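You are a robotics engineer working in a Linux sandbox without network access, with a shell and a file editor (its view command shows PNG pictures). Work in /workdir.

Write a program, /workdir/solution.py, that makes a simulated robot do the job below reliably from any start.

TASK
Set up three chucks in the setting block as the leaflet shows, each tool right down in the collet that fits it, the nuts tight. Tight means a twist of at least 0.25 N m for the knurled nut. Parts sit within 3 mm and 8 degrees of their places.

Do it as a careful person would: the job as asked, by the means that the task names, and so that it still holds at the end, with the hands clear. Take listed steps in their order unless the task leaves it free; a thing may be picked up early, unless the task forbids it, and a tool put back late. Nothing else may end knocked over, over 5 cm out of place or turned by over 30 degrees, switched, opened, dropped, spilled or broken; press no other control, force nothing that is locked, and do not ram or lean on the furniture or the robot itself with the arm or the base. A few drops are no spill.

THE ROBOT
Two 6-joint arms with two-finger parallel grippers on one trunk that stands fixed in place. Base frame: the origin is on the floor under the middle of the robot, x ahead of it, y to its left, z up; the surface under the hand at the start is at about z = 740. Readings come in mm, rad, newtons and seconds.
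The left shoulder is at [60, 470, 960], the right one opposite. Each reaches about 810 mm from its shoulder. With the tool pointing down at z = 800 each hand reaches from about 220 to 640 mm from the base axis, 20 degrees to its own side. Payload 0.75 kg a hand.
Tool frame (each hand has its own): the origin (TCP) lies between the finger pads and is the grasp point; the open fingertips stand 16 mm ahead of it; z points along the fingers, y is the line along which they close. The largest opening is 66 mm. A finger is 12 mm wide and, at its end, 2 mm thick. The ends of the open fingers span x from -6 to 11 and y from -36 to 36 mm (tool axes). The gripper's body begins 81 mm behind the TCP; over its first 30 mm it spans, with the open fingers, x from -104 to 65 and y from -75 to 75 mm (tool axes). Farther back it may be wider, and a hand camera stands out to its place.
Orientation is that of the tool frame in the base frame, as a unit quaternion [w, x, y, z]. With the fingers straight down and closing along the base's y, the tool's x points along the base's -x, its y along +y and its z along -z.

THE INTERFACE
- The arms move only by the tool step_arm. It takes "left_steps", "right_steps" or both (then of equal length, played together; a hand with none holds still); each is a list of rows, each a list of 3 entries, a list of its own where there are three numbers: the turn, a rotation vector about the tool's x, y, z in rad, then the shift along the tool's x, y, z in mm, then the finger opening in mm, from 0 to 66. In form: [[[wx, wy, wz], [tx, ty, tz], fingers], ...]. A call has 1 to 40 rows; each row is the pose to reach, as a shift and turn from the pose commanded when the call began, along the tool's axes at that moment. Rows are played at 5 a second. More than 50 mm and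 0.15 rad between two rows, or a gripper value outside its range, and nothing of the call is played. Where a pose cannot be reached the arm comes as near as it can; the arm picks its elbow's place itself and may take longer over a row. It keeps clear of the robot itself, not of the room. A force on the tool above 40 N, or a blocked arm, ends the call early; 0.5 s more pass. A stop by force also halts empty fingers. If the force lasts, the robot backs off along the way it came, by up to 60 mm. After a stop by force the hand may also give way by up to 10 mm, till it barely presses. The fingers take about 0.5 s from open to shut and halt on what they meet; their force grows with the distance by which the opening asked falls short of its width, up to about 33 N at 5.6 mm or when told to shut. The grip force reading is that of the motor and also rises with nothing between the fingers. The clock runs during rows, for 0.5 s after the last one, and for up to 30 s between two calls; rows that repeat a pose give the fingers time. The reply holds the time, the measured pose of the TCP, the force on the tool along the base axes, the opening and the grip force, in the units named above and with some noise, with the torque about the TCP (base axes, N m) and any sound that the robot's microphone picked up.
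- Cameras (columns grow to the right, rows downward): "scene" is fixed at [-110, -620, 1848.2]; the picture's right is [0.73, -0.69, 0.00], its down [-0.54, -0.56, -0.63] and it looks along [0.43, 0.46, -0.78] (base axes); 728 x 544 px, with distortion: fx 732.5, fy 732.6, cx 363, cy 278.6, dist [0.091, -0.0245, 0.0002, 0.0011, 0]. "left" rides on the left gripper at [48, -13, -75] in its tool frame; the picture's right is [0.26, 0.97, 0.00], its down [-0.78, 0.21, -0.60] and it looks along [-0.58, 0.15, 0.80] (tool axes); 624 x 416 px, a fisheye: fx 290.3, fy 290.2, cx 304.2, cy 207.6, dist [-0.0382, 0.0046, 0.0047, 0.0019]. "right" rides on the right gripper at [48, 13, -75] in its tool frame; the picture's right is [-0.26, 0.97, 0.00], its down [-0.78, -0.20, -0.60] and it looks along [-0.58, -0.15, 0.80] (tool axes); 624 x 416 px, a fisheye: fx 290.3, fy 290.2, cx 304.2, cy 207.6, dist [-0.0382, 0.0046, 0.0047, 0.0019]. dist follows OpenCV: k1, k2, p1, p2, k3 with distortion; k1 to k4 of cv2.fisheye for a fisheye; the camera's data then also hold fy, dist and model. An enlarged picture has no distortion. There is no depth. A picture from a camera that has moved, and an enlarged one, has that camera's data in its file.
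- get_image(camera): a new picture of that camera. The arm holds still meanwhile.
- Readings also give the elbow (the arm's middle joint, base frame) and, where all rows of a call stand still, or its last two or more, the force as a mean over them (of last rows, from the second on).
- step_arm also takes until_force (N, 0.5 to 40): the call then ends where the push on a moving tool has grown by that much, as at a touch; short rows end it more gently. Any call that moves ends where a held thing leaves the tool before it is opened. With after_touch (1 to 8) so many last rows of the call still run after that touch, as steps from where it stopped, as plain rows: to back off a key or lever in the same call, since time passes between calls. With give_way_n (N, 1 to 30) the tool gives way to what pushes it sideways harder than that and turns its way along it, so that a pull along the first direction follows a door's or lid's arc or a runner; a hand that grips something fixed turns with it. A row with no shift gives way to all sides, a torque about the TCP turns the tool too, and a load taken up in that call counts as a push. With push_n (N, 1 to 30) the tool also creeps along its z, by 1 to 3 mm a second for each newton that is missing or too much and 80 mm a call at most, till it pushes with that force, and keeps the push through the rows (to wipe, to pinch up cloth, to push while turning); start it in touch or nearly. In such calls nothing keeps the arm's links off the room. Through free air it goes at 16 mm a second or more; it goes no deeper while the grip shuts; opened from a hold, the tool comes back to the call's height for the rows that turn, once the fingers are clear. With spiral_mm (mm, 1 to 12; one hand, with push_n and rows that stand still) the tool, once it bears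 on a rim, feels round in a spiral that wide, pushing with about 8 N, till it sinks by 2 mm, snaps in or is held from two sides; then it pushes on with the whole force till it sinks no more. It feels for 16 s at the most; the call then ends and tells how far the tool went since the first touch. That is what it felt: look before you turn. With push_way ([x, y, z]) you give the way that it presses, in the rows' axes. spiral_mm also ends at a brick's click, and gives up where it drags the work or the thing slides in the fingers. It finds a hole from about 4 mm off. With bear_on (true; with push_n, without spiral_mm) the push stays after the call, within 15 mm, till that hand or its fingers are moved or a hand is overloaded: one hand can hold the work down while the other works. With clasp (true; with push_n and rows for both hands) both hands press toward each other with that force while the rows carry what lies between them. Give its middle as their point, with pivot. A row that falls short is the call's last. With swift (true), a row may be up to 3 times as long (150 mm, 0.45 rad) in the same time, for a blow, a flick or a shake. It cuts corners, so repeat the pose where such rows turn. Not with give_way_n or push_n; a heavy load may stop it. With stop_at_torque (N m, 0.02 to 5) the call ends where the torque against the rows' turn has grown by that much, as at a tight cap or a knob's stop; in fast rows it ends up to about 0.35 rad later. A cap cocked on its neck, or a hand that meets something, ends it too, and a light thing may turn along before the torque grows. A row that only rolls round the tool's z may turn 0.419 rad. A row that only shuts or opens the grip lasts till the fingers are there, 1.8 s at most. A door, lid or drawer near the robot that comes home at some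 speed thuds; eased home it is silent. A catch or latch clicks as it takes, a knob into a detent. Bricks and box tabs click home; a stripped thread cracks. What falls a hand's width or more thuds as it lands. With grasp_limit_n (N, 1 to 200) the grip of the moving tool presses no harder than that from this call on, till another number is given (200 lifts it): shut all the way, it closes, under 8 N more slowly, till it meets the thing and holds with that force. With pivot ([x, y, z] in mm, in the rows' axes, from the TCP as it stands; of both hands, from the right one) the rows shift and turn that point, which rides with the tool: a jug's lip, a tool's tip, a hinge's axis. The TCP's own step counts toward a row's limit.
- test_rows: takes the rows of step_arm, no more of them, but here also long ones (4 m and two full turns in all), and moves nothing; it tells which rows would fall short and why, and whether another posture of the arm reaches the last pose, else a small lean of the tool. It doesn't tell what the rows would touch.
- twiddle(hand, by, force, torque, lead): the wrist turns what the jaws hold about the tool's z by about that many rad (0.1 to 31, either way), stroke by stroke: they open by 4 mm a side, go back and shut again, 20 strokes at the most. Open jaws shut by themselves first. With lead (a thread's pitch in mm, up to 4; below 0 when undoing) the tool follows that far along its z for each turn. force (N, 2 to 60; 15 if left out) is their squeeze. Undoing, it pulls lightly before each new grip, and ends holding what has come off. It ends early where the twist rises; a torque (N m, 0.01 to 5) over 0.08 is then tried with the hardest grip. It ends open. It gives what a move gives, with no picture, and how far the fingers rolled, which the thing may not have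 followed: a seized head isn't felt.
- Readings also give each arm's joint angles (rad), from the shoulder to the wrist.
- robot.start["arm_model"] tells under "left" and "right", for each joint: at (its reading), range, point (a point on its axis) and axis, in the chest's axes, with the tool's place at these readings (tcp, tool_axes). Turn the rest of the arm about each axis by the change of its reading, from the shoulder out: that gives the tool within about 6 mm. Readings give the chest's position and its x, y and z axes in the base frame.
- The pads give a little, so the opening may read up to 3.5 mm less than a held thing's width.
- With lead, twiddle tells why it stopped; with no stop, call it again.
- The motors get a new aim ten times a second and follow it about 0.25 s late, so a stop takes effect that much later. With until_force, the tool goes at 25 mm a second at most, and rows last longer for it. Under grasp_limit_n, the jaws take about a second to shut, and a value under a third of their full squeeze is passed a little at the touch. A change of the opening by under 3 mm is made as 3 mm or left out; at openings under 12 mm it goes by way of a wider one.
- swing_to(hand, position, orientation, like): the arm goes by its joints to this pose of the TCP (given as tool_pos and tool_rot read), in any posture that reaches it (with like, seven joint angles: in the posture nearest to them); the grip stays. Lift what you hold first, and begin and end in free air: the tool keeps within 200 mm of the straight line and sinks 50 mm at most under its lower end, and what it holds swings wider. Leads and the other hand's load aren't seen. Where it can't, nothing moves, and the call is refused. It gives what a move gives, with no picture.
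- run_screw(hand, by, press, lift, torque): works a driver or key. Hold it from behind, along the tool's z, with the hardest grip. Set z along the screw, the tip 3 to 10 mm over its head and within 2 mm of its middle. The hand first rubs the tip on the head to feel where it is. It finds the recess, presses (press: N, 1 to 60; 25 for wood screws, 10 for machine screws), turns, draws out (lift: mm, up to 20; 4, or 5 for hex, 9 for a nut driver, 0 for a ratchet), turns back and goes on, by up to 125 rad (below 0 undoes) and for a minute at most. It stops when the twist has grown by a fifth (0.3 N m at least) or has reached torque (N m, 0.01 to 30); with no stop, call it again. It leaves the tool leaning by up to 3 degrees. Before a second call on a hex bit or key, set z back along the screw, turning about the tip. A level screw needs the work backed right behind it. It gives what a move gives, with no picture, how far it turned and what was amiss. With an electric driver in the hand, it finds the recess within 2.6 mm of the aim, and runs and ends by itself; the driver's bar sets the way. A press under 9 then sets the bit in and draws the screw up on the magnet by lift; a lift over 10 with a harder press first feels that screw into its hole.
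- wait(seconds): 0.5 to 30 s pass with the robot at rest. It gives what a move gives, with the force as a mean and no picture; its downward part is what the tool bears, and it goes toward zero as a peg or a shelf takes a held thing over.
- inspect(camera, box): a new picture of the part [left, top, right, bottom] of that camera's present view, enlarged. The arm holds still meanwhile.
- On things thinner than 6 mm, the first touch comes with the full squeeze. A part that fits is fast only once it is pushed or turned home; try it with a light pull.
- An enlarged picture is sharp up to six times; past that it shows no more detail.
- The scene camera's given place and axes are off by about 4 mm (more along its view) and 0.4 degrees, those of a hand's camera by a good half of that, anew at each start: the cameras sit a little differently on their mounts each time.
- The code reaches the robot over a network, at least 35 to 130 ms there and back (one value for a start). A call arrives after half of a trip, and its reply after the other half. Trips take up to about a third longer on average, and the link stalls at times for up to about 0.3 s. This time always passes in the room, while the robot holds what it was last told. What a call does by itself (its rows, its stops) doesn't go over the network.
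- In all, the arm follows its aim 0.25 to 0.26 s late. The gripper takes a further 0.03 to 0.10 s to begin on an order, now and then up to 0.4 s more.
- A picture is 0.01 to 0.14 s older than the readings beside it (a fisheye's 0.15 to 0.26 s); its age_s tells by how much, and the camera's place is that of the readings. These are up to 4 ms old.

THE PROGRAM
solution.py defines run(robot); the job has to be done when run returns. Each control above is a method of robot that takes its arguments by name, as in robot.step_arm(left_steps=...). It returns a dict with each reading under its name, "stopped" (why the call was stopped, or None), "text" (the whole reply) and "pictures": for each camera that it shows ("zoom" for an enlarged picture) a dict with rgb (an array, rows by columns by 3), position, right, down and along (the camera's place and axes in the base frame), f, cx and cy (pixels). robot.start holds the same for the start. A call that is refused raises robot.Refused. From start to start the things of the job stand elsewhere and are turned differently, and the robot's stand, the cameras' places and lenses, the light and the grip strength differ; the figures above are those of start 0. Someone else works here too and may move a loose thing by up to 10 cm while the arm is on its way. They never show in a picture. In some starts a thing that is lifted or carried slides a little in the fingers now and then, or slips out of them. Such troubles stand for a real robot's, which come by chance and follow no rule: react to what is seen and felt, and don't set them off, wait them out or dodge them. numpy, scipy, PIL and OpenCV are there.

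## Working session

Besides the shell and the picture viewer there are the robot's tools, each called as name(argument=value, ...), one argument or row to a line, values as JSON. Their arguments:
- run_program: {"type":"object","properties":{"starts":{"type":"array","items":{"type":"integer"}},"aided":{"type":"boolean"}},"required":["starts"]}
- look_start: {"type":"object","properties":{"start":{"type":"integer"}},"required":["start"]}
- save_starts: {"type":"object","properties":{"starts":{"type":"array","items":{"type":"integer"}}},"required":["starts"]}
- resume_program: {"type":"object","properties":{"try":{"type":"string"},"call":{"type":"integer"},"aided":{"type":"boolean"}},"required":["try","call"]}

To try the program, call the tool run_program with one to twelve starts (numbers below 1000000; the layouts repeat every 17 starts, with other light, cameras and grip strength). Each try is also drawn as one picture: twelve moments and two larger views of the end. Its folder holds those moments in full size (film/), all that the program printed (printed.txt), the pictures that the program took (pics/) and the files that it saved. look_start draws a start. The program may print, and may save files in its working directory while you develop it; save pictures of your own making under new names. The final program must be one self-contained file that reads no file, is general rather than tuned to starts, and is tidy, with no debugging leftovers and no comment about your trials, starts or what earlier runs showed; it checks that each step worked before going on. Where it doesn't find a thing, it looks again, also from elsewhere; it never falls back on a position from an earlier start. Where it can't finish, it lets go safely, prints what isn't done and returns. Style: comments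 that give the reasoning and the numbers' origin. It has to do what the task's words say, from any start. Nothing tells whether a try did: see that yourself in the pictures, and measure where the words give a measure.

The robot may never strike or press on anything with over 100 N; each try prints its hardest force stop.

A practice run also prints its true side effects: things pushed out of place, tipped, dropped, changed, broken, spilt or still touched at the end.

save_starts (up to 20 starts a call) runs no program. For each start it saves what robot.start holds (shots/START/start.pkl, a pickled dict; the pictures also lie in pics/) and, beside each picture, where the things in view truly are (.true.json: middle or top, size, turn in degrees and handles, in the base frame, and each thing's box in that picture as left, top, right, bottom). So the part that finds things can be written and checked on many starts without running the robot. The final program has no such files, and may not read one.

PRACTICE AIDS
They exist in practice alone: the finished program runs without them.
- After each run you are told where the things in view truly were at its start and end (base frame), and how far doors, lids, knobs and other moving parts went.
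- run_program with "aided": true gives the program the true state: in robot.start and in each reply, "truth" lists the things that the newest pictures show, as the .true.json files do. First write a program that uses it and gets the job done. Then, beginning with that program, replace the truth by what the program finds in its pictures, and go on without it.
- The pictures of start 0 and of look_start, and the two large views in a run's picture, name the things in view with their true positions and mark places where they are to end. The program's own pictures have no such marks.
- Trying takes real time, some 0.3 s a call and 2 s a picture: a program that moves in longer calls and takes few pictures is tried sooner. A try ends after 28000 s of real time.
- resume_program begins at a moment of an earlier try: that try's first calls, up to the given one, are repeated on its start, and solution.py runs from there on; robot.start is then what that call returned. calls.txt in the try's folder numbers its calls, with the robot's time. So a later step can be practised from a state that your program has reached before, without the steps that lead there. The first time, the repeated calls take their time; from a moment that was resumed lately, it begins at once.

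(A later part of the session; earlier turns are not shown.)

```bash
cd /workdir; cat src/a_base.py src/b_shapes.py
```

```text
"""Set up three collet chucks in the setting block, as the leaflet shows.

The order is the leaflet's: the bodies into the sockets T1 to T3, the collets
(small, medium, large), the tools (edge finder, reamer, test bar), then the
nuts over the tools, screwed tight.

Lengths are in mm, angles in rad, poses are 4 x 4 matrices in the base frame.
"""
from collections import namedtuple
from copy import copy
from itertools import islice, permutations

import cv2
import numpy as np
from scipy.optimize import least_squares
from scipy.spatial.transform import Rotation

DEG = np.pi / 180
TABLE = 740.0
UP = np.array([0.0, 0.0, 1.0])


class Trouble(Exception):
    """A step did not work; the message says which."""


class Shortfall(Trouble):
    """The arm could not go as far as it was told to."""


# ------------------------------------------------------------------ geometry

def length(v):
    return np.linalg.norm(v, axis=-1)


def unit(v):
    return v / (length(v)[..., None] + 1e-12)


def wrapped(angle, period=2 * np.pi):
    return (angle + period / 2) % period - period / 2


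def spin(axis, angle):
    """Rotation matrices about x, y or z (axis 0, 1, 2), for any array of angles."""
    angle = np.asarray(angle, float)
    i, j = (axis + 1) % 3, (axis + 2) % 3
    R = np.zeros(angle.shape + (3, 3))
    R[..., axis, axis] = 1
    R[..., i, i] = R[..., j, j] = np.cos(angle)
    R[..., j, i] = np.sin(angle)
    R[..., i, j] = -np.sin(angle)
    return R


def turn(vector):
    return cv2.Rodrigues(np.array(vector, float))[0]


def turn_of(R):
    return Rotation.from_matrix(R).as_rotvec()


def frame(R=np.eye(3), p=(0, 0, 0)):
    R, p = np.asarray(R, float), np.asarray(p, float)
    T = np.zeros(np.broadcast_shapes(R.shape[:-2], p.shape[:-1]) + (4, 4))
    T[..., :3, :3], T[..., :3, 3], T[..., 3, 3] = R, p, 1
    return T


def inverse(T):
    back = np.swapaxes(T[..., :3, :3], -1, -2)
    return frame(back, -(back @ T[..., :3, 3:])[..., 0])


def apply(T, points):
    return np.asarray(points, float) @ T[:3, :3].T + T[:3, 3]


def shifted(T, by):
    return frame(T[..., :3, :3], T[..., :3, 3] + by)


def motion(x, about):
    """The rigid motion that turns by x[3:6] about a point and shifts by x[:3]."""
    R = turn(x[3:6])
    return frame(R, about + x[:3] - R @ about)


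def standing(x, y, z=TABLE, yaw=0.0):
    return frame(spin(2, yaw), (x, y, z))


def yaw_of(T):
    return np.arctan2(T[1, 0], T[0, 0])


def lean_of(T):
    return np.arccos(np.clip(T[2, 2], -1, 1))


def hand_axes(heading, tilt):
    """Fingers raised by tilt from straight down toward heading; they close level."""
    return spin(2, heading) @ spin(1, -np.asarray(tilt)) @ np.diag([-1.0, 1.0, -1.0])


# -------------------------------------------------------------------- shapes
# Sizes were read off enlarged pictures of the parts. An edge is handled as a
# short run of 5 points; shapes give the edges that an eye would see of them.

def straight_edges(a, b, step):
    a, b = np.array(a, float), np.array(b, float)
    n = max(1, int(round(length(b - a) / step)))
    return (a + (np.arange(5 * n)[:, None] + 0.5) / (5 * n) * (b - a)).reshape(n, 5, 3)


def round_edges(radius, z, n, first=0.0, last=2 * np.pi):
    a = first + (last - first) * (np.arange(5 * n) + 0.5) / (5 * n)
    return np.stack([radius * np.cos(a), radius * np.sin(a), z + 0 * a], -1).reshape(n, 5, 3)


def flatted_edges(radius, flat, z):
    """The outline of a round shank with two flats across x."""
    a = np.arccos(flat / radius)
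    half = 0.9 * radius * np.sin(a)
    side = np.concatenate([straight_edges((flat, -half, z), (flat, half, z), half / 2),
                           round_edges(radius, z, 8, a + 0.04, np.pi - a - 0.04)])
    return np.concatenate([side, side * [-1, -1, 1]])


def outermost(rim, eye):
    """The two points of a level rim that an eye sees farthest to either side."""
    sight = rim[:, :2] - eye[:2]
    across = (sight[:, 0] * eye[1] - sight[:, 1] * eye[0]) / length(sight)
    return list(rim[[across.argmin(), across.argmax()]])


def box_distance(P, low, high):
    d = np.maximum(np.array(low) - P, P - np.array(high))
    return length(np.maximum(d, 0)) + np.minimum(d.max(-1), 0)


class Shape:
    """What the shapes have in common.

    yaws: turns about its axis at which to seek it. yaw_doubt: how far a fit may turn it on.
    """

    weight, yaws, yaw_doubt = 0.0, (0.0,), 0.0


class Lathe(Shape):
    """A turned part: its foot is at z = 0 and its axis is z.

    profile: the closed section (radius, z). rings: (radius, z) of edges that show.
    flanks: (radius, z, radius, z) of cones whose outlines show.
    domes: (radius, z of the centre, own radius) of rounded upper shoulders; with an
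    own radius below 0, of a bore's rounded mouth.
    lean: of its axis when it lies on the bench, as follows from the profile.
    """

    GRAIN = 4

    def __init__(self, name, weight, lean, profile, rings, flanks, domes=()):
        self.name, self.weight = name, weight
        self.rings, self.flanks, self.domes = rings, flanks, domes
        self.profile = np.array(profile, float)
        self.radius, self.height = self.profile.max(0)
        lowest = (self.profile @ [-np.sin(lean), np.cos(lean)]).min()
        self.lying = frame(spin(1, lean), (-self.height / 2 * np.sin(lean), 0, -lowest))
        size = (int((self.height + 8) * self.GRAIN), int((self.radius + 4) * self.GRAIN))
        solid = np.zeros(size, np.uint8)
        corners = np.round((self.profile + [0, 4]) * self.GRAIN * 16).astype(np.int32)
        cv2.fillPoly(solid, [corners], 1, shift=4)
        self.field = (cv2.distanceTransform(1 - solid, cv2.DIST_L2, 5)
                      - cv2.distanceTransform(solid, cv2.DIST_L2, 5)) / self.GRAIN
        self.points = np.concatenate([
            round_edges(r, z, 3).reshape(-1, 3)
            for r0, z0, r1, z1 in flanks
            for r, z in np.linspace((r0, z0), (r1, z1), 2 + int(abs(z1 - z0) / 8))])

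    def distance(self, P):
        row, column = (P[..., 2] + 4) * self.GRAIN, np.hypot(P[..., 0], P[..., 1]) * self.GRAIN
        i = np.clip(row, 0, self.field.shape[0] - 1)
        j = np.minimum(column, self.field.shape[1] - 1)
        beyond = np.hypot(row - i, column - j) / self.GRAIN
        return self.field[np.rint(i).astype(int), np.rint(j).astype(int)] + beyond

    def edges(self, eye):
        found = [round_edges(r, z, int(10 + r * 0.7)) for r, z in self.rings]
        away, bearing = np.hypot(eye[0], eye[1]), np.arctan2(eye[1], eye[0])
        for r0, z0, r1, z1 in self.flanks:
            cosine = (r0 + (r1 - r0) / (z1 - z0) * (eye[2] - z0)) / (away + 1e-9)
            if abs(cosine) < 0.97:
                for a in bearing + np.arccos(cosine) * np.array([-1, 1]):
                    c, s = np.cos(a), np.sin(a)
                    found.append(straight_edges((r0 * c, r0 * s, z0), (r1 * c, r1 * s, z1), 4))
        for r, z, size in self.domes:
            core = round_edges(r, z, int(14 + r))
            outward = unit(core * [1, 1, 0]) * np.sign(size)
            slope = np.arctan(((core - eye) * outward).sum(-1) / (eye[2] - z + 1e-9))[..., None]
            # Where a mouth faces the eye, its edge is where the dark of the bore begins.
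            slope = np.maximum(slope, 0) if size < 0 else slope
            found.append((core + abs(size) * (np.cos(slope) * outward + np.sin(slope) * UP))[slope[:, 2, 0] > -0.1])
        return np.concatenate(found)


class Body(Lathe):
    """The chuck body: a turned part whose shank has two flats."""

    SHANK, FLAT, SHANK_LENGTH = 12.5, 10.4, 32.0
    yaw_doubt = 0.03

    def __init__(self):
        super().__init__(
            "chuck body", 2.9, 74 * DEG,
            [(0, 0), (11.7, 0), (12.5, 0.8), (12.5, 32), (21, 32), (21, 40), (19, 42), (21, 44),
             (21, 52), (18.8, 52), (18.8, 66), (15.7, 66), (12, 38), (0, 38)],
            [(21, 32.1), (21, 40), (21, 44), (21, 51.6), (18.8, 65.4), (15.7, 65.2)],
            [(21, 33, 21, 39), (21, 45, 21, 51), (18.8, 53, 18.8, 65)])
        shank = [flatted_edges(self.SHANK, self.FLAT, z)[:, 2] for z in (0, 8, 16, 24)]
        self.points = np.concatenate([self.points] + shank)

    def distance(self, P):
        cut = np.minimum(np.abs(P[..., 0]) - self.FLAT, self.SHANK_LENGTH - P[..., 2])
        return np.maximum(super().distance(P), cut)

    def edges(self, eye):
        foot = flatted_edges(self.SHANK, self.FLAT, 1.1)
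        rim = round_edges(self.SHANK, 0, 36).reshape(-1, 3)
        rim[:, 0] = rim[:, 0].clip(-self.FLAT, self.FLAT)
        # The corners of the flats tell the yaw best.
        corners = np.array([self.FLAT, np.sqrt(self.SHANK ** 2 - self.FLAT ** 2), 0]) * [[1, 1, 1], [1, -1, 1]]
        feet = outermost(rim, eye)
        feet += [c for c in np.vstack([corners, -corners]) if min(length(c - f) for f in feet[:2]) > 1]
        outline = [straight_edges(f + 2 * UP, f + 30 * UP, 4) for f in feet]
        return np.concatenate([super().edges(eye), foot] + outline)


class Reamer(Lathe):
    """Its upper 40 mm have six teeth, which only a hand camera can make out."""

    TOOTH = [(-38.4, 4.65), (-14, 5.2), (0, 6.9), (12.5, 6.9)]       # its corners: degrees, radius
    yaws, yaw_doubt = np.arange(0, 60, 10) * DEG, 0.08

    def __init__(self):
        super().__init__(
            "reamer", 0.9, 89.5 * DEG, [(0, 0), (5.7, 0), (6.5, 0.8), (6.5, 56), (7, 57), (7, 96), (0, 96)],
            [(6.4, 0.6), (6, 95.8)], [(6.5, 2, 6.5, 55), (6.7, 58, 6.7, 95)])
        self.star = np.array([spin(2, (a + 60 * k) * DEG) @ (r, 0, 0) for k in range(6) for a, r in self.TOOTH])

    def edges(self, eye):
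        plain = super().edges(eye)
        if length(eye) > 600:
            return plain
        top = self.star + 95.8 * UP
        teeth = [straight_edges(a, b, 3) for a, b in zip(top, np.roll(top, -1, 0))]
        flanks = [straight_edges(f + 58 * UP, f + 95 * UP, 4) for f in outermost(self.star * 7 / 6.9, eye)]
        return np.concatenate([plain[plain[:, 2, 2] < 56], round_edges(6.4, 55.8, 14)] + teeth + flanks)


class Slab(Shape):
    """A block with its foot at z = 0, its long side along y and a row of round holes."""

    def __init__(self, name, width, span, height, holes=()):
        self.name, self.height, self.holes = name, height, holes
        self.half = np.array([width, span]) / 2
        self.radius = length(self.half)
        self.points = np.concatenate([self.outline(z)[:, 2] for z in (0, height)])

    def distance(self, P):
        return box_distance(P, np.r_[-self.half, 0], np.r_[self.half, self.height])

    def outline(self, z):
        corners = np.c_[self.half * [[-1, -1], [1, -1], [1, 1], [-1, 1]], [z] * 4]
        return np.concatenate([straight_edges(a + (b - a) * 0.02, b - (b - a) * 0.02, length(b - a) ** 0.6 / 2)
                               for a, b in zip(corners, np.roll(corners, -1, 0))])

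    def edges(self, eye):
        return np.concatenate([self.outline(self.height)]
                              + [round_edges(r, self.height, 14) + [0, y, 0] for y, r in self.holes])


class SettingBlock(Slab):
    """The bolted block: three flatted sockets, T1 at +y, on a flange."""

    SOCKETS = (75.0, 0.0, -75.0)
    RADIUS, FLAT, CHAMFER = 12.7, 10.6, 0.5

    def __init__(self):
        super().__init__("setting block", 56, 216, 40)

    def distance(self, P):
        y = P[..., 1] - np.clip(np.rint(P[..., 1] / 75), -1, 1) * 75
        socket = np.minimum(self.RADIUS - np.hypot(P[..., 0], y), self.FLAT - np.abs(P[..., 0]))
        # The flange is 8 thick; its bolts' heads stand 5 more above it.
        return np.minimum(np.maximum(super().distance(P), socket),
                          np.maximum(box_distance(P, (-46, -112, 0), (46, 112, 13)), socket))

    def edges(self, eye):
        found = [self.outline(self.height)]
        for y in self.SOCKETS:
            inner = flatted_edges(self.RADIUS, self.FLAT, self.height - self.CHAMFER) + [0, y, 0]
            outer = flatted_edges(self.RADIUS + self.CHAMFER, self.FLAT + self.CHAMFER, self.height) + [0, y, 0]
            # Where the chamfer faces the eye, the dark of the hole begins at its inner edge.
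            normal = np.cross(outer[:, 2] - inner[:, 2], inner[:, -1] - inner[:, 0])
            faces = (normal * (eye - inner[:, 2])).sum(1) > 0
            found.append(np.where(faces[:, None, None], inner, outer))
        return np.concatenate(found)


class Collet(Lathe):
    def __init__(self, name, bore):
        super().__init__(
            name, 1.1, 81 * DEG,
            [(bore, 0), (11.5, 0), (15.3, 26), (14, 27), (16, 29.5), (16, 34), (12.5, 34),
             (12.5, 38.5), (11, 40), (bore + 1, 40), (bore, 39)],
            [(11.5, 0.4), (15.4, 25.7), (16, 29.3), (16, 33.5)],
            [(11.7, 1, 15.2, 25), (16, 30, 16, 33)], [(10.6, 37.8, 2), (bore + 1, 39, -1)])
        self.bore = bore


BODY = Body()
COLLETS = [Collet("small collet", 5), Collet("medium collet", 6.5), Collet("large collet", 8)]
TOOLS = [
    Lathe("edge finder", 0.5, 88.5 * DEG,
          [(0, 0), (4.2, 0), (5, 0.8), (5, 57), (6.5, 58), (6.5, 78), (3, 78), (3, 88), (0, 88)],
          [(4.9, 0.6), (6.5, 62.2), (6.5, 72.2), (6.4, 77.8), (2.9, 87.8)],
          [(5, 2, 5, 56), (6.5, 59, 6.5, 77), (3, 79, 3, 87)]),
    Reamer(),
    Lathe("test bar", 1.5, 88 * DEG,
          [(0, 0), (7.2, 0), (8, 0.8), (8, 57), (10, 58), (10, 82), (8, 84), (0, 84)],
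          [(7.8, 0.6)], [(7.9, 2, 7.9, 56), (9.85, 59, 9.85, 80)], [(7.05, 81, 2.8)])]
NUT = Lathe("knurled nut", 1.4, 90 * DEG,
            [(19.3, 0), (25, 0), (25, 18), (24, 18), (23.5, 21), (21, 23.5), (14.5, 24), (14.2, 20), (19.3, 18)],
            [(24.6, 0.3), (14.4, 23.7)], [(24.8, 1, 24.8, 17)], [(19.4, 19.2, 4.6)])
BLOCK = SettingBlock()
TOOL_BLOCK = Slab("tool block", 48, 160, 34)
CHUCK_BLOCK = Slab("chuck block", 60, 200, 30, [(-66, 13.5), (0, 13.5), (66, 13.5)])


class Thing:
    """A shape at a pose. While it is held, in_hand is its pose in the tool frame and home
    where it was taken from. A lost thing may be anywhere."""

    def __init__(self, shape, pose):
        self.shape, self.pose = shape, pose
        self.in_hand = self.home = None
        self.yaw_known = self.lost = False

    @property
    def middle(self):
        return apply(self.pose, (0, 0, self.shape.height / 2))

    @property
    def points(self):
        return apply(self.pose, self.shape.points)

    @property
    def upright(self):
        return lean_of(self.pose) < 30 * DEG

    def distance(self, P):
        return self.shape.distance((P - self.pose[:3, 3]) @ self.pose[:3, :3])


class Gripper:
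    """The hand's shape at an opening, in the tool frame (measured on pictures of it)."""

    # A finger along z: its span in x, and its thickness outward from the pad.
    FINGER_Z = [-72, -62, -47, -32, 0, 16]
    FINGER = [[-22, -25, -28, -22, -8, -3], [22, 27, 33, 23, 13, 9], [25, 25, 25, 24, 9, 2.5]]
    # Rails, motor, wrist, a second camera's case, the hand camera with its stalk.
    BOXES = [((-22, -75, -100), (22, 75, -72)), ((-25, -22, -135), (25, 22, -100)),
             ((-32, -32, -235), (32, 32, -135)), ((-110, -25, -140), (-22, 25, -95)),
             ((22, -24, -95), (67, 24, -69))]
    height, radius = 0.0, 250.0

    def __init__(self, opening):
        self.opening = opening

    def distance(self, P):
        """Roughly, and of the fingers alone: enough to tell what they hide."""
        low, high, thick = (np.interp(P[..., 2], self.FINGER_Z, v) for v in self.FINGER)
        out = np.abs(P[..., 1]) - self.opening / 2
        return np.maximum.reduce([low - P[..., 0], P[..., 0] - high, -out, out - thick, P[..., 2] - 16]) - 1.2

    def finger_points(self):
        found = []
        for z in np.r_[16:-10:-4.0, -12:-73:-7.5]:
            low, high, thick = (np.interp(z, self.FINGER_Z, v) for v in self.FINGER)
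            for x in np.linspace(low, high, 3 + int((high - low) / 12)):
                found += [(x, side * (self.opening / 2 + y), z) for y in (0, thick) for side in (-1, 1)]
        return np.array(found)

    @classmethod
    def case_points(cls):
        found = []
        for low, high in cls.BOXES:
            axes = [np.linspace(a, b, 2 + int((b - a) / 11)) for a, b in zip(low, high)]
            grid = np.stack(np.meshgrid(*axes), -1).reshape(-1, 3)
            found.append(grid[box_distance(grid, low, high) > -0.1])
        return np.concatenate(found)
```

```bash
cd /workdir; cat src/c_arm.py
```

```text
# ----------------------------------------------------------------------- arm

# Link lengths and shoulders, worked out from robot.start["arm_model"].
UPPER_ARM, FOREARM, HAND = 305.85, 300.0, 199.8
UPPER_ARM_BEND = np.arctan2(300, 59.55)
SHOULDER = {"left": np.array([60.0, 470.0, 960.0]), "right": np.array([60.0, -470.0, 960.0])}
# The left arm counts some joints the other way round; the third reading is a dummy.
JOINT_SIGN = {"left": np.array([-1, 1, 1, -1, 1, -1]), "right": np.ones(6)}
FLANGE_TO_TOOL = np.array([[0.0, 0, 1], [0, 1, 0], [-1, 0, 0]])
# The joints' ranges, less room for offsets and sag. The elbow (straight at
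# 0.2) and the wrist's pitch (straight at 0) also stay off their singular places.
JOINT_LOW = np.array([-2.9, -1.7, 0.45, -2.9, 0.25, -2.9])
JOINT_HIGH = np.array([2.9, 1.17, 2.95, 2.9, 2.08, 2.9])
WIDE_OPEN = 66.0


def forward(side, q):
    """The tool's pose for joint angles q (any array of them)."""
    q = np.asarray(q, float)
    upper, fore = UPPER_ARM_BEND - q[..., 1], np.pi / 2 - q[..., 1] - q[..., 2]
    out = UPPER_ARM * np.cos(upper) + FOREARM * np.cos(fore)
    high = UPPER_ARM * np.sin(upper) + FOREARM * np.sin(fore)
    wrist = SHOULDER[side] + np.stack([out * np.cos(q[..., 0]), out * np.sin(q[..., 0]), high], -1)
    R = (spin(2, q[..., 0]) @ spin(1, -fore) @ spin(0, q[..., 3]) @ spin(1, q[..., 4])
         @ spin(0, q[..., 5]) @ FLANGE_TO_TOOL)
    return frame(R, wrist + HAND * R[..., :, 2])


def backward(side, T):
    """Joint angles (elbow up) for tool poses; out of reach, the elbow comes out straight."""
    R = T[..., :3, :3]
    w = T[..., :3, 3] - HAND * R[..., :, 2] - SHOULDER[side]
    d = length(w)
    waist, slope = np.arctan2(w[..., 1], w[..., 0]), np.arcsin(w[..., 2] / d)
    square = UPPER_ARM ** 2 - FOREARM ** 2
    upper = slope + np.arccos(np.clip((d * d + square) / (2 * UPPER_ARM * d), -1, 1))
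    fore = slope - np.arccos(np.clip((d * d - square) / (2 * FOREARM * d), -1, 1))
    M = np.swapaxes(spin(2, waist) @ spin(1, -fore), -1, -2) @ R @ FLANGE_TO_TOOL.T
    shoulder = UPPER_ARM_BEND - upper
    return np.stack([waist, shoulder, np.pi / 2 - shoulder - fore,
                     np.arctan2(M[..., 1, 0], -M[..., 2, 0]),
                     np.arccos(np.clip(M[..., 0, 0], -1, 1)),
                     np.arctan2(M[..., 0, 1], M[..., 0, 2])], -1)


def joint_room(q):
    """How far the tightest joint is inside its working range (below 0: outside)."""
    return np.minimum(q - JOINT_LOW, JOINT_HIGH - q).min(-1)


def difference(A, B):
    """Shift and turn (base axes) that lead from pose B to pose A."""
    return np.r_[A[:3, 3] - B[:3, 3], turn_of(A[:3, :3] @ B[:3, :3].T)]


def jacobian(side, q, point=(0, 0, 0)):
    """How a point given in the tool frame moves and turns with each joint."""
    T = forward(side, q + np.vstack([np.zeros(6), 1e-5 * np.eye(6)])) @ frame(p=point)
    D = T[1:, :3, :3] @ T[0, :3, :3].T
    return np.vstack([(T[1:, :3, 3] - T[0, :3, 3]).T, D[:, 2, 1], D[:, 0, 2], D[:, 1, 0]]) / 1e-5


def stated_camera(data):
    u, _, v = np.linalg.svd(np.array([data["right"], data["down"], data["along"]], float).T)
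    return frame(u @ v, data["position"])


class Arm:
    """One arm, steered by its joints.

    The readings differ from the truth by a fixed offset in each joint and by the
    camera's seat (self.error, found by calibrate). The joints also come to rest
    off their aim, by sag and by friction that trails the last movement. That lag
    is learned from every free move and added to the aim beforehand.
    """

    # Lag of each joint in mrad, per unit of: constant, own weight's lever (m), load's
    # moment (N m), direction, direction times moment. From the readings at rest.
    LAG = np.array([[0, 0, 25, -5, 0], [-3, 48, 7, -11, -2], [0, 32, 6, -6, -1],
                    [0, 9, 40, -4, 0], [0, 10, 22, -3, 0], [0, 0, 40, -5, 0]]) * 1e-3
    LAG_DOUBT = np.array([[1, 0, 0, 1, 0], [4, 8, 2, 3, 1], [4, 10, 2, 3, 1],
                          [2, 5, 10, 2, 0], [2, 5, 5, 2, 0], [2, 0, 0, 2, 0]]) * 1e-3
    LAG_SCATTER = np.array([1.2, 3, 5, 3, 4.5, 3]) * 1e-3

    def __init__(self, robot, side):
        self.robot, self.side = robot, side
        self.error = np.zeros(12)
        self.lag = self.LAG.copy()
        self.lag_doubt = np.array([np.diag(d ** 2) for d in self.LAG_DOUBT])
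        self.direction = np.zeros(6)
        self.opening = WIDE_OPEN
        self.held = None
        self.aim_known = True
        self.take(robot.start)
        self.aim = self.read - self.expected_lag(self.read, self.direction)
        self.seat = inverse(forward(side, self.read)) @ stated_camera(robot.start["pictures"][side])
        self.eye = Camera(robot, self)

    def take(self, reply):
        """Keep a reply's readings. Pose and joints are each rounded; together they are finer."""
        side = self.side
        w, x, y, z = reply[side + "_tool_rot"]
        pose = frame(Rotation.from_quat([x, y, z, w]).as_matrix(), reply[side + "_tool_pos"])
        joints = np.array(reply[side + "_joint angles"])[[0, 1, 3, 4, 5, 6]] * JOINT_SIGN[side]
        self.read = self.joints_at(pose, joints, turn_doubt=6e-4, joint_doubt=6e-4)
        self.gap = reply[side + "_finger_gap"]
        self.squeeze = reply[side + "_finger_force"]
        self.reply = reply

    def order(self, control, **arguments):
        try:
            self.take(control(**arguments))
        except self.robot.Refused as refusal:
            raise Trouble("the %s arm refused: %s" % (self.side, refusal)) from None

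    def joints_at(self, pose, guess, turn_doubt, joint_doubt):
        weight = 1 / np.repeat([0.06, turn_doubt], 3)
        J = jacobian(self.side, guess) * weight[:, None]
        miss = difference(pose, forward(self.side, guess)) * weight
        return guess + np.linalg.solve(J.T @ J + np.eye(6) / joint_doubt ** 2, J.T @ miss)

    @property
    def joints(self):
        return self.read + self.error[:6]

    @property
    def pose(self):
        return forward(self.side, self.joints)

    def links(self):
        """Points along the arm, from the shoulder to the fingertips."""
        wrist, tips = apply(self.pose, [(0, 0, -HAND), (0, 0, 16)])
        corners = [SHOULDER[self.side], self.reply[self.side + "_elbow"], wrist, tips]
        return np.concatenate([np.linspace(a, b, 10) for a, b in zip(corners, corners[1:])])

    def camera(self, read, error=None):
        error = self.error if error is None else error
        return forward(self.side, read + error[:6]) @ self.seat @ motion(error[6:], np.zeros(3))

    def lag_terms(self, q, direction, push=0.0):
        """Pushing down on something acts on the joints like a load that pulls up."""
        at = self.held.in_hand[:3, 3] if self.held else np.zeros(3)
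        weight = self.held.shape.weight if self.held else 0.0
        lever = -jacobian(self.side, q, (0, 0, -HAND))[2] / 1000
        load = -jacobian(self.side, q, at)[2] / 1000
        lever[3:] = load[3:]
        return np.stack([np.ones(6), lever, (weight - push) * load, direction, direction * weight * np.abs(load)], 1)

    def expected_lag(self, q, direction, push=0.0):
        return (self.lag * self.lag_terms(q, direction, push)).sum(1)

    def learn_lag(self, moved):
        terms = self.lag_terms(self.read, self.direction)
        for j in np.flatnonzero(moved):
            P, h = self.lag_doubt[j], terms[j]
            spread = h @ P @ h + self.LAG_SCATTER[j] ** 2
            surprise = self.read[j] - self.aim[j] - self.lag[j] @ h
            if surprise ** 2 < 16 * spread:
                self.lag[j] += P @ h / spread * surprise
                P -= np.outer(P @ h, P @ h) / spread
                P[[0, 3], [0, 3]] += (self.LAG_SCATTER[j] * np.array([0.15, 0.07])) ** 2

    def play(self, aims, opening=None, **options):
        """Send joint aims as rows. Tells whether they ended at a torque stop; other stops are trouble."""
        if opening is not None:
            self.opening = float(np.clip(opening, 0, WIDE_OPEN))
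        aims = self.within_row_limits(aims)
        for first in range(0, len(aims), 40):
            part = aims[first:first + 40]
            steps = inverse(forward(self.side, self.aim)) @ forward(self.side, part)
            rows = [[turn_of(T[:3, :3]).tolist(), T[:3, 3].tolist(), self.opening] for T in steps]
            self.order(self.robot.step_arm, **{self.side + "_steps": rows}, **options)
            self.aim = part[-1]
            if self.check_reply():
                return True
        return False

    def check_reply(self):
        stopped, part = self.reply["stopped"], self.held
        # The thinnest place of any part is 6 mm, and the pads give by up to 3.5.
        slipped = part is not None and self.gap < 2.5
        if slipped:
            part.pose, part.in_hand, part.lost, self.held = self.held_pose, None, True, None
        # Rows that fall short are not called a stop, but they too leave the aim unknown.
        short = "out of reach" in self.reply["text"]
        if stopped or short:
            self.direction, self.aim_known = np.zeros(6), False
            self.aim = self.read - self.expected_lag(self.read, self.direction)
        if slipped:
            raise Trouble("the %s slipped out of the fingers" % part.shape.name)
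        if stopped and "torque" not in stopped:
            raise Trouble("the %s arm %s" % (self.side, stopped))
        if short:
            raise Shortfall("the %s arm can go no farther" % self.side)
        return bool(stopped)

    def within_row_limits(self, aims):
        rows, last = [], self.aim
        for aim in aims:
            step = difference(forward(self.side, aim), forward(self.side, last))
            n = 1 + int(max(length(step[:3]) / 45, length(step[3:]) / 0.135))
            rows += [last + (aim - last) * (k + 1) / n for k in range(n)]
            last = aim
        return np.array(rows)

    def follow(self, path, opening=None, free=True, rest=1, push=0.0, **options):
        """Go through true joint angles, one a row, and rest for some rows at the last."""
        aims, last, travel = [], self.joints, np.zeros(6)
        for q in path:
            # A joint counts as reversed once it has to go back by 1.5 mrad.
            moves = np.abs(q - last) > 1.5e-3
            way = np.where(moves, np.sign(q - last), self.direction)
            travel = np.where(way == self.direction, travel, 0) + np.where(moves, np.abs(q - last), 0)
            self.direction, last = way, np.where(moves, q, last)
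            aims.append(q - self.error[:6] - self.expected_lag(q, way, push))
        stopped = self.play(aims + aims[-1:] * rest, opening, **options)
        if free and self.aim_known:
            self.learn_lag(travel > 3e-3)
        return stopped

    def swing(self, q):
        """Go to true joint angles by swing_to, which also makes the aim known again."""
        self.direction = np.sign(q - self.joints)
        aim = q - self.error[:6] - self.expected_lag(q, self.direction)
        T = forward(self.side, aim)
        x, y, z, w = Rotation.from_matrix(T[:3, :3]).as_quat()
        like = np.insert(aim * JOINT_SIGN[self.side], 2, 0.0)
        self.order(self.robot.swing_to, hand=self.side, position=T[:3, 3].tolist(),
                   orientation=[w, x, y, z], like=like.tolist())
        self.aim, self.aim_known = aim, True
        self.check_reply()

    def grip(self, opening, rows=2, **options):
        return self.play([self.aim] * rows, opening, **options)

    def relax(self):
        """Aim at where the arm is, so that it leans on nothing."""
        self.direction = np.zeros(6)
        self.follow([self.joints], free=False)

    @property
    def held_pose(self):
        return self.pose @ self.held.in_hand

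    def holding_at(self, pose):
        """The tool pose that puts the held part at a pose."""
        return pose @ inverse(self.held.in_hand)

    def line(self, goal, start=None, step=4.0):
        """Joint angles along a straight line of the tool."""
        start = self.pose if start is None else start
        way = difference(goal, start)
        n = 1 + int(max(length(way[:3]) / step, length(way[3:]) / (step / 250)))
        poses = [motion(way * (k + 1) / n, start[:3, 3]) @ start for k in range(n)]
        return backward(self.side, np.array(poses))

    def glide(self, path, speed=150.0, **options):
        """Follow a path of joint angles at a speed (mm/s), easing in and out."""
        path = np.vstack([self.joints, path])
        T = forward(self.side, path)
        # A joint's turn counts like a shift at the hand's length.
        steps = np.maximum(length(np.diff(T[:, :3, 3], axis=0)),
                           np.abs(np.diff(path, axis=0)).max(1) * HAND) + 1e-9
        along = np.r_[0, np.cumsum(steps)]
        n = 2 + int(along[-1] / (speed / 5))
        rates = np.minimum(np.minimum(np.arange(n) + 1, np.arange(n)[::-1] + 0.4), 2.5)
        marks = np.cumsum(rates) / rates.sum() * along[-1]
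        return self.follow(np.stack([np.interp(marks, along, q) for q in path.T], 1), **options)

    def reach(self, goal, within):
        """Glide to a pose in a straight line. One miss may be chance; one that recurs is aimed off."""
        off = np.zeros(3)
        for attempt in range(6):
            self.glide(self.line(shifted(goal, off)), speed=60)
            miss = goal[:3, 3] - self.pose[:3, 3]
            say("  reach", miss)
            if length(miss) < within * (1 + attempt / 6):
                return
            if length(miss) > 14:
                break
            off += 0.6 * miss * (attempt > 0)
        raise Trouble("the %s hand is held up %.0f mm short" % (self.side, length(miss)))

    def rise(self, height, speed=80.0):
        """Straight up, as far as the joints allow; they have some room beyond their working range."""
        path = self.line(shifted(self.pose, height * UP))
        path = path[np.minimum.accumulate(joint_room(path)) > -0.15]
        try:
            if len(path):
                self.glide(path, speed)
        except Shortfall:
            pass
```

```bash
cd /workdir; cat src/d_sight.py
```

```text
# --------------------------------------------------------------------- sight

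class Picture:
    """A picture with its lens and the best estimate of where it was taken from.

    mask: 1 where things are to be sought in it, else 0.
    """

    mask = 1

    def __init__(self, data, pose, hidden_by=(), blur=0.7):
        self.rgb, self.pose, self.hidden_by, self.blur = data["rgb"], pose, list(hidden_by), blur
        self.focal = np.array([data["f"], data.get("fy", data["f"])])
        self.centre = np.array([data["cx"], data["cy"]])
        self.fisheye, self.dist = data.get("model") == "fisheye", data.get("dist")
        self.size = np.array(self.rgb.shape[1::-1])
        # The root evens out the contrast between the black and the bright parts.
        self.soft = cv2.GaussianBlur(np.sqrt(self.rgb.astype(np.float32) / 255 + 0.02), (0, 0), blur)

    @property
    def eye(self):
        return self.pose[:3, 3]

    def project(self, P):
        q = (np.asarray(P, float) - self.eye) @ self.pose[:3, :3]
        if self.fisheye:
            r = length(q[..., :2]) + 1e-12
            a = np.arctan2(r, q[..., 2])
            xy = q[..., :2] * (a * np.polyval(np.r_[self.dist[::-1], 1], a * a) / r)[..., None]
        else:
            xy = q[..., :2] / np.maximum(q[..., 2:], 1e-3)
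            if self.dist is not None:
                k1, k2, p1, p2, k3 = self.dist
                xy = xy.clip(-1.5, 1.5)
                x, y = xy[..., 0], xy[..., 1]
                r2 = x * x + y * y
                xy = xy * (1 + r2 * (k1 + r2 * (k2 + r2 * k3)))[..., None] + np.stack(
                    [2 * p1 * x * y + p2 * (r2 + 2 * x * x), p1 * (r2 + 2 * y * y) + 2 * p2 * x * y], -1)
        return xy * self.focal + self.centre

    def slopes(self, P):
        """Pixels per mm of a point's shift along x, y and z: (..., 3, 2)."""
        return (self.project(P[..., None, :] + 0.01 * np.eye(3)) - self.project(P)[..., None, :]) / 0.01

    def scale(self, P):
        return float(np.linalg.svd(self.slopes(np.asarray(P, float)))[1].mean())

    def shows(self, pixels, margin=4):
        inside = ((pixels > margin) & (pixels < self.size - 1 - margin)).all(-1)
        # A fisheye's picture is black beyond its circle.
        return inside & (length(pixels - self.centre) < 1.03 * self.focal[0]) if self.fisheye else inside

    def sample(self, image, pixels):
        flat = np.asarray(pixels, np.float32).reshape(-1, 2)
        padded = np.resize(flat, (-(-len(flat) // 512) * 512, 2)).reshape(-1, 512, 2)
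        values = cv2.remap(image, padded, None, cv2.INTER_LINEAR, borderMode=cv2.BORDER_REPLICATE)
        return values.reshape(-1, *image.shape[2:])[:len(flat)].reshape(pixels.shape[:-1] + image.shape[2:])

    def unhidden(self, P, things):
        """Which points have a free line of sight past the things."""
        sight = unit(self.eye - P)
        free = np.ones(len(P), bool)
        for thing in list(things) + self.hidden_by:
            reach = np.hypot(thing.shape.radius, thing.shape.height / 2) + 1
            nearest = ((thing.middle - P) * sight).sum(1)
            near = free & (nearest > -reach) & (length(P + nearest[:, None] * sight - thing.middle) < reach)
            if near.any():
                first = np.maximum(nearest[near] - reach, 1.0)
                last = np.minimum(nearest[near] + reach, length(self.eye - P[near]))
                t = first[:, None] + (last - first)[:, None] * np.linspace(0, 1, 40) ** 1.3
                free[near] = thing.distance(P[near, None] + t[..., None] * sight[near, None]).min(1) > -0.45
        return free

    def edges_of(self, things, others=()):
        """The things' edges that this picture should show, in the base frame."""
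        E = np.concatenate([apply(t.pose, t.shape.edges(apply(inverse(t.pose), self.eye))) for t in things])
        E = E[self.shows(self.project(E[:, 2]))]
        return E[self.unhidden(E[:, 2], list(things) + list(others))]

    def match(self, E, reach):
        """Seek each edge across its run, up to reach pixels: its normal, offset and strength."""
        pixels = self.project(E)
        along = unit(pixels[:, -1] - pixels[:, 0])
        normal = np.stack([-along[:, 1], along[:, 0]], 1)
        step = max(0.5, reach / 16)
        k = max(1, int(round(1.4 * self.blur / step)))
        offsets = step * np.arange(-int(reach / step) - k - 1, int(reach / step) + k + 2)
        profile = self.sample(self.soft, pixels[:, :, None] + offsets[:, None] * normal[:, None, None]).mean(1)
        rise, offsets = length(profile[:, 2 * k:] - profile[:, :-2 * k]), offsets[k:-k]
        peaks = np.zeros_like(rise)
        peaks[:, 1:-1] = rise[:, 1:-1] * ((rise[:, 1:-1] >= rise[:, 2:]) & (rise[:, 1:-1] > rise[:, :-2]))
        # The root keeps a glint from outbidding the edge that lies where it should.
        best = np.argmax(np.sqrt(peaks) * np.exp(-(offsets / reach) ** 2), 1).clip(1, len(offsets) - 2)
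        before, top, after = (rise[np.arange(len(E)), best + i] for i in (-1, 0, 1))
        offset = offsets[best] + step * np.clip((after - before) / (2 * (2 * top - before - after) + 1e-9), -0.5, 0.5)
        return normal, offset, peaks[np.arange(len(E)), best]


class Fit:
    """The rigid motion that lays the edges of some things onto pictures.

    doubt: a 6 x n matrix whose columns are the shifts and turns (about the point
    pivot) that are thought possible, one standard deviation each.
    reaches: how far edges are sought in each round, in mm.
    """

    EDGE = 0.025      # the least rise over two pixels that counts as an edge; grain stays below it

    def __init__(self, pictures, things, doubt, reaches, others=(), pivot=None, start=None):
        self.things, self.doubt, first = things, doubt, things[0]
        self.pivot = first.middle if pivot is None else pivot
        if first.shape.yaw_doubt:
            axis = first.pose[:3, 2] * first.shape.yaw_doubt
            self.doubt = np.c_[doubt, np.r_[np.cross(axis, self.pivot - first.middle), axis]]
        self.u = np.zeros(self.doubt.shape[1]) if start is None else np.array(start, float)
        self.seen = self.good = 0
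        self.edges, self.information = [], np.zeros((6, 6))
        for reach in reaches:
            if not self.improve(pictures, others, reach):
                break

    @property
    def move(self):
        return motion(self.doubt @ self.u, self.pivot)

    @property
    def share(self):
        """The share of the edges in view that were found where they belong."""
        return self.good / max(self.seen, 12)

    @property
    def merit(self):
        return self.good * self.share

    @property
    def poses(self):
        return [self.move @ thing.pose for thing in self.things]

    def improve(self, pictures, others, reach):
        moved = [Thing(thing.shape, pose) for thing, pose in zip(self.things, self.poses)]
        pivot = apply(self.move, self.pivot)
        rows, self.edges = [], []
        for picture in pictures:
            E = picture.edges_of(moved, others)
            self.edges.append(E)
            if len(E):
                scale = picture.scale(E[:, 2].mean(0))
                pixels = max(reach * scale, 2.0)
                normal, offset, rise = picture.match(E, pixels)
                per_mm = (picture.slopes(E[:, 2]) * normal[:, None]).sum(-1)
                # An edge is good to about half a pixel, or to the 0.15 mm of the shapes.
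                rows.append(np.c_[per_mm, np.cross(E[:, 2] - pivot, per_mm), offset, rise,
                                  np.tile([pixels, np.hypot(0.5, 0.15 * scale)], (len(E), 1))])
        if not rows:
            self.seen = self.good = 0
            return False
        rows = np.concatenate(rows)
        J, (offset, rise, pixels, noise) = rows[:, :6], rows[:, 6:].T
        A, change = J @ self.doubt, np.zeros(len(self.u))
        for share in (0.5, 0.35, 0.25, 0.2):
            width = np.maximum(share * pixels, noise)
            weight = np.minimum(rise / (2 * self.EDGE), 1) ** 2 / (1 + ((offset - A @ change) / width) ** 2) ** 2
            weight /= 4 * width ** 2
            self.covariance = np.linalg.inv((A.T * weight) @ A + np.eye(len(self.u)))
            change = self.covariance @ ((A.T * weight) @ offset - self.u)
        self.u = self.u + change
        self.information = (J.T * weight) @ J
        self.found = (np.abs(offset - A @ change) < 2 * noise) & (rise > self.EDGE)
        self.seen, self.good = len(rows), int(self.found.sum())
        return True


def doubts(x=0, y=0, z=0, roll=0, pitch=0, yaw=0, axes=np.eye(3)):
    """Standard deviations along and about some axes, as a Fit takes them."""
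    sizes = np.array([x, y, z, roll, pitch, yaw], float)
    return (np.kron(np.eye(2), axes) * sizes)[:, sizes > 0]


class Grain:
    """The lie of a picture's edges, blurred, to score a shape at many places at once."""

    def __init__(self, picture, blur):
        self.picture = picture
        dx, dy = (cv2.Sobel(picture.soft, cv2.CV_32F, *d, scale=1 / 8) for d in ((1, 0), (0, 1)))
        xx, yy, xy = (dx * dx).sum(2), (dy * dy).sum(2), (dx * dy).sum(2)
        # Doubled angles, so that clutter scores zero; every clear edge counts alike.
        lie = np.stack([xx - yy, 2 * xy], -1) * (picture.mask / (xx + yy + Fit.EDGE ** 2))[..., None]
        self.lie = cv2.GaussianBlur(lie, (0, 0), max(blur, 0.5))

    def score(self, E, shifts):
        """The mean agreement of the edges E with the picture, for each shift (mm)."""
        picture = self.picture
        pixels = picture.project(E)
        along = unit(pixels[:, -1] - pixels[:, 0])
        wanted = -np.stack([along[:, 0] ** 2 - along[:, 1] ** 2, 2 * along[:, 0] * along[:, 1]], 1)
        at = pixels[:, 2, None].astype(np.float32) + shifts.astype(np.float32) @ picture.slopes(E[:, 2]).astype(np.float32)
        return np.einsum("gsi,gi->s", picture.sample(self.lie, at), wanted.astype(np.float32)) / len(E)


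def across(sight):
    """Two axes at right angles to a line of sight."""
    return np.linalg.svd(sight[None])[2][1:]


def grid(half, step, axes=np.eye(3)[:2]):
    """Shifts that fill a square, or a cube if three axes are given."""
    marks = np.arange(-half + step / 2, half, step)
    return np.stack(np.meshgrid(*[marks] * len(axes)), -1).reshape(-1, len(axes)) @ np.array(axes)


def seek(picture, shape, poses, shifts, blur, others=()):
    """Each of the poses after the shift that lays the shape best onto the picture; the best first."""
    grain, found = Grain(picture, blur * picture.scale(Thing(shape, poses[0]).middle)), []
    for pose in (np.array(poses)[:, None] @ frame(spin(2, shape.yaws))).reshape(-1, 4, 4):
        E = picture.edges_of([Thing(shape, pose)], others)
        if len(E):
            # Weighed by the edges' length, lest a shape seen end on win by fitting a mere corner.
            ends = picture.project(E[:, [0, -1]])
            scores = grain.score(E, shifts) * np.sqrt(length(ends[:, 0] - ends[:, 1]).sum())
            found.append((scores.max(), shifted(pose, shifts[scores.argmax()])))
    return [pose for _, pose in sorted(found, key=lambda f: -f[0])] or list(poses)


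def best_fit(picture, shape, poses, doubt, reaches, others=(), pivot=None):
    """Fit from each of several first guesses and keep the one that the picture bears out best."""
    return max((Fit([picture], [Thing(shape, pose)], doubt, reaches, others, pivot) for pose in poses),
               key=lambda fit: fit.merit)


class Camera:
    """Takes pictures, whole or enlarged round given points. arm is None for the scene camera."""

    def __init__(self, robot, arm=None):
        self.robot, self.arm = robot, arm
        self.name = arm.side if arm else "scene"
        data = robot.start["pictures"][self.name]
        self.view = Picture(data, stated_camera(data))

    def aimed(self):
        """The camera's present view, for projecting into."""
        if self.arm:
            self.view.pose = self.arm.camera(self.arm.read)
        return self.view

    def take(self, around=None, margin=0.0):
        if around is None:
            return self.develop(self.robot.get_image(camera=self.name)["pictures"][self.name])
        view = self.aimed()
        pixels = view.project(around)
        margin *= view.scale(np.mean(around, 0))
        low, high = pixels.min(0) - margin, pixels.max(0) + margin
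        # Past six times an enlargement shows no more.
        half = np.minimum(max((high - low).max(), view.size[0] / 6), view.size - 2) / 2
        middle = np.clip((low + high) / 2, half, view.size - 1 - half)
        return self.enlarge(np.r_[middle - half, middle + half])

    def enlarge(self, box):
        reply = self.robot.inspect(camera=self.name, box=[int(round(v)) for v in box])
        return self.develop(reply["pictures"]["zoom"])

    def develop(self, data):
        arm = self.arm
        if not arm:
            return Picture(data, self.view.pose)
        # The camera's stated place tells where the joints have crept to meanwhile.
        tool = stated_camera(data) @ inverse(arm.seat)
        arm.read = arm.joints_at(tool, arm.read, turn_doubt=1e-4, joint_doubt=3e-3)
        # A hand camera's enlargements are soft and grainy; more blur costs them no detail.
        picture = Picture(data, arm.camera(arm.read), [Thing(Gripper(arm.gap), arm.pose)],
                          0.7 if data.get("model") == "fisheye" else 1.1)
        picture.read = arm.read
        return picture

    def mosaic(self, corners, per_mm):
        """One fine picture of a region, pieced together from enlargements."""
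        view = self.aimed()
        zoom = np.clip(per_mm / view.scale(corners.mean(0)), 1.5, 6)
        outline = cv2.convexHull(view.project(corners).astype(np.float32))
        low = np.maximum(outline.min((0, 1)), 0)
        high = np.minimum(outline.max((0, 1)), view.size - 1)
        tile = view.size / zoom
        counts = np.ceil((high - low) / (tile - 3)).astype(int)
        tiles = []
        for x in np.linspace(low[0], max(high[0] - tile[0], low[0]), counts[0]):
            for y in np.linspace(low[1], max(high[1] - tile[1], low[1]), counts[1]):
                box = np.minimum([x, y] + tile * [[0, 0], [1, 0], [1, 1], [0, 1]], view.size - 1)
                if cv2.intersectConvexConvex(outline, box.astype(np.float32))[0] > 0.02 * tile.prod():
                    tiles.append(self.enlarge(np.r_[box[0], box[2]]))
        return stitched(tiles, view)


def stitched(tiles, whole):
    """Paste enlargements together, each brought to the whole picture's exposure."""
    focal = np.mean([t.focal[0] for t in tiles])
    low = np.min([-t.centre / t.focal for t in tiles], 0) * focal
    high = np.max([(t.size - t.centre) / t.focal for t in tiles], 0) * focal
    size = tuple(int(v) for v in high - low)
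    canvas = np.zeros(size[::-1] + (3,), np.uint8)
    for t in tiles:
        pixels = (grid(0.5, 0.02, np.eye(2)) + 0.5) * t.size
        sights = apply(t.pose, np.c_[(pixels - t.centre) / t.focal, np.ones(len(pixels))])
        gain = np.median(whole.sample(whole.soft, whole.project(sights)) / t.sample(t.soft, pixels), 0) ** 2
        warp = np.c_[np.diag(focal / t.focal), -t.centre * focal / t.focal - low]
        evened = np.clip(t.rgb[1:-1, 1:-1] * gain, 0, 255).astype(np.uint8)
        warp[:, 2] += warp[:, :2].sum(1)
        cv2.warpAffine(evened, warp, size, canvas, borderMode=cv2.BORDER_TRANSPARENT)
    return Picture({"rgb": canvas, "f": focal, "cx": -low[0], "cy": -low[1]}, whole.pose)
```

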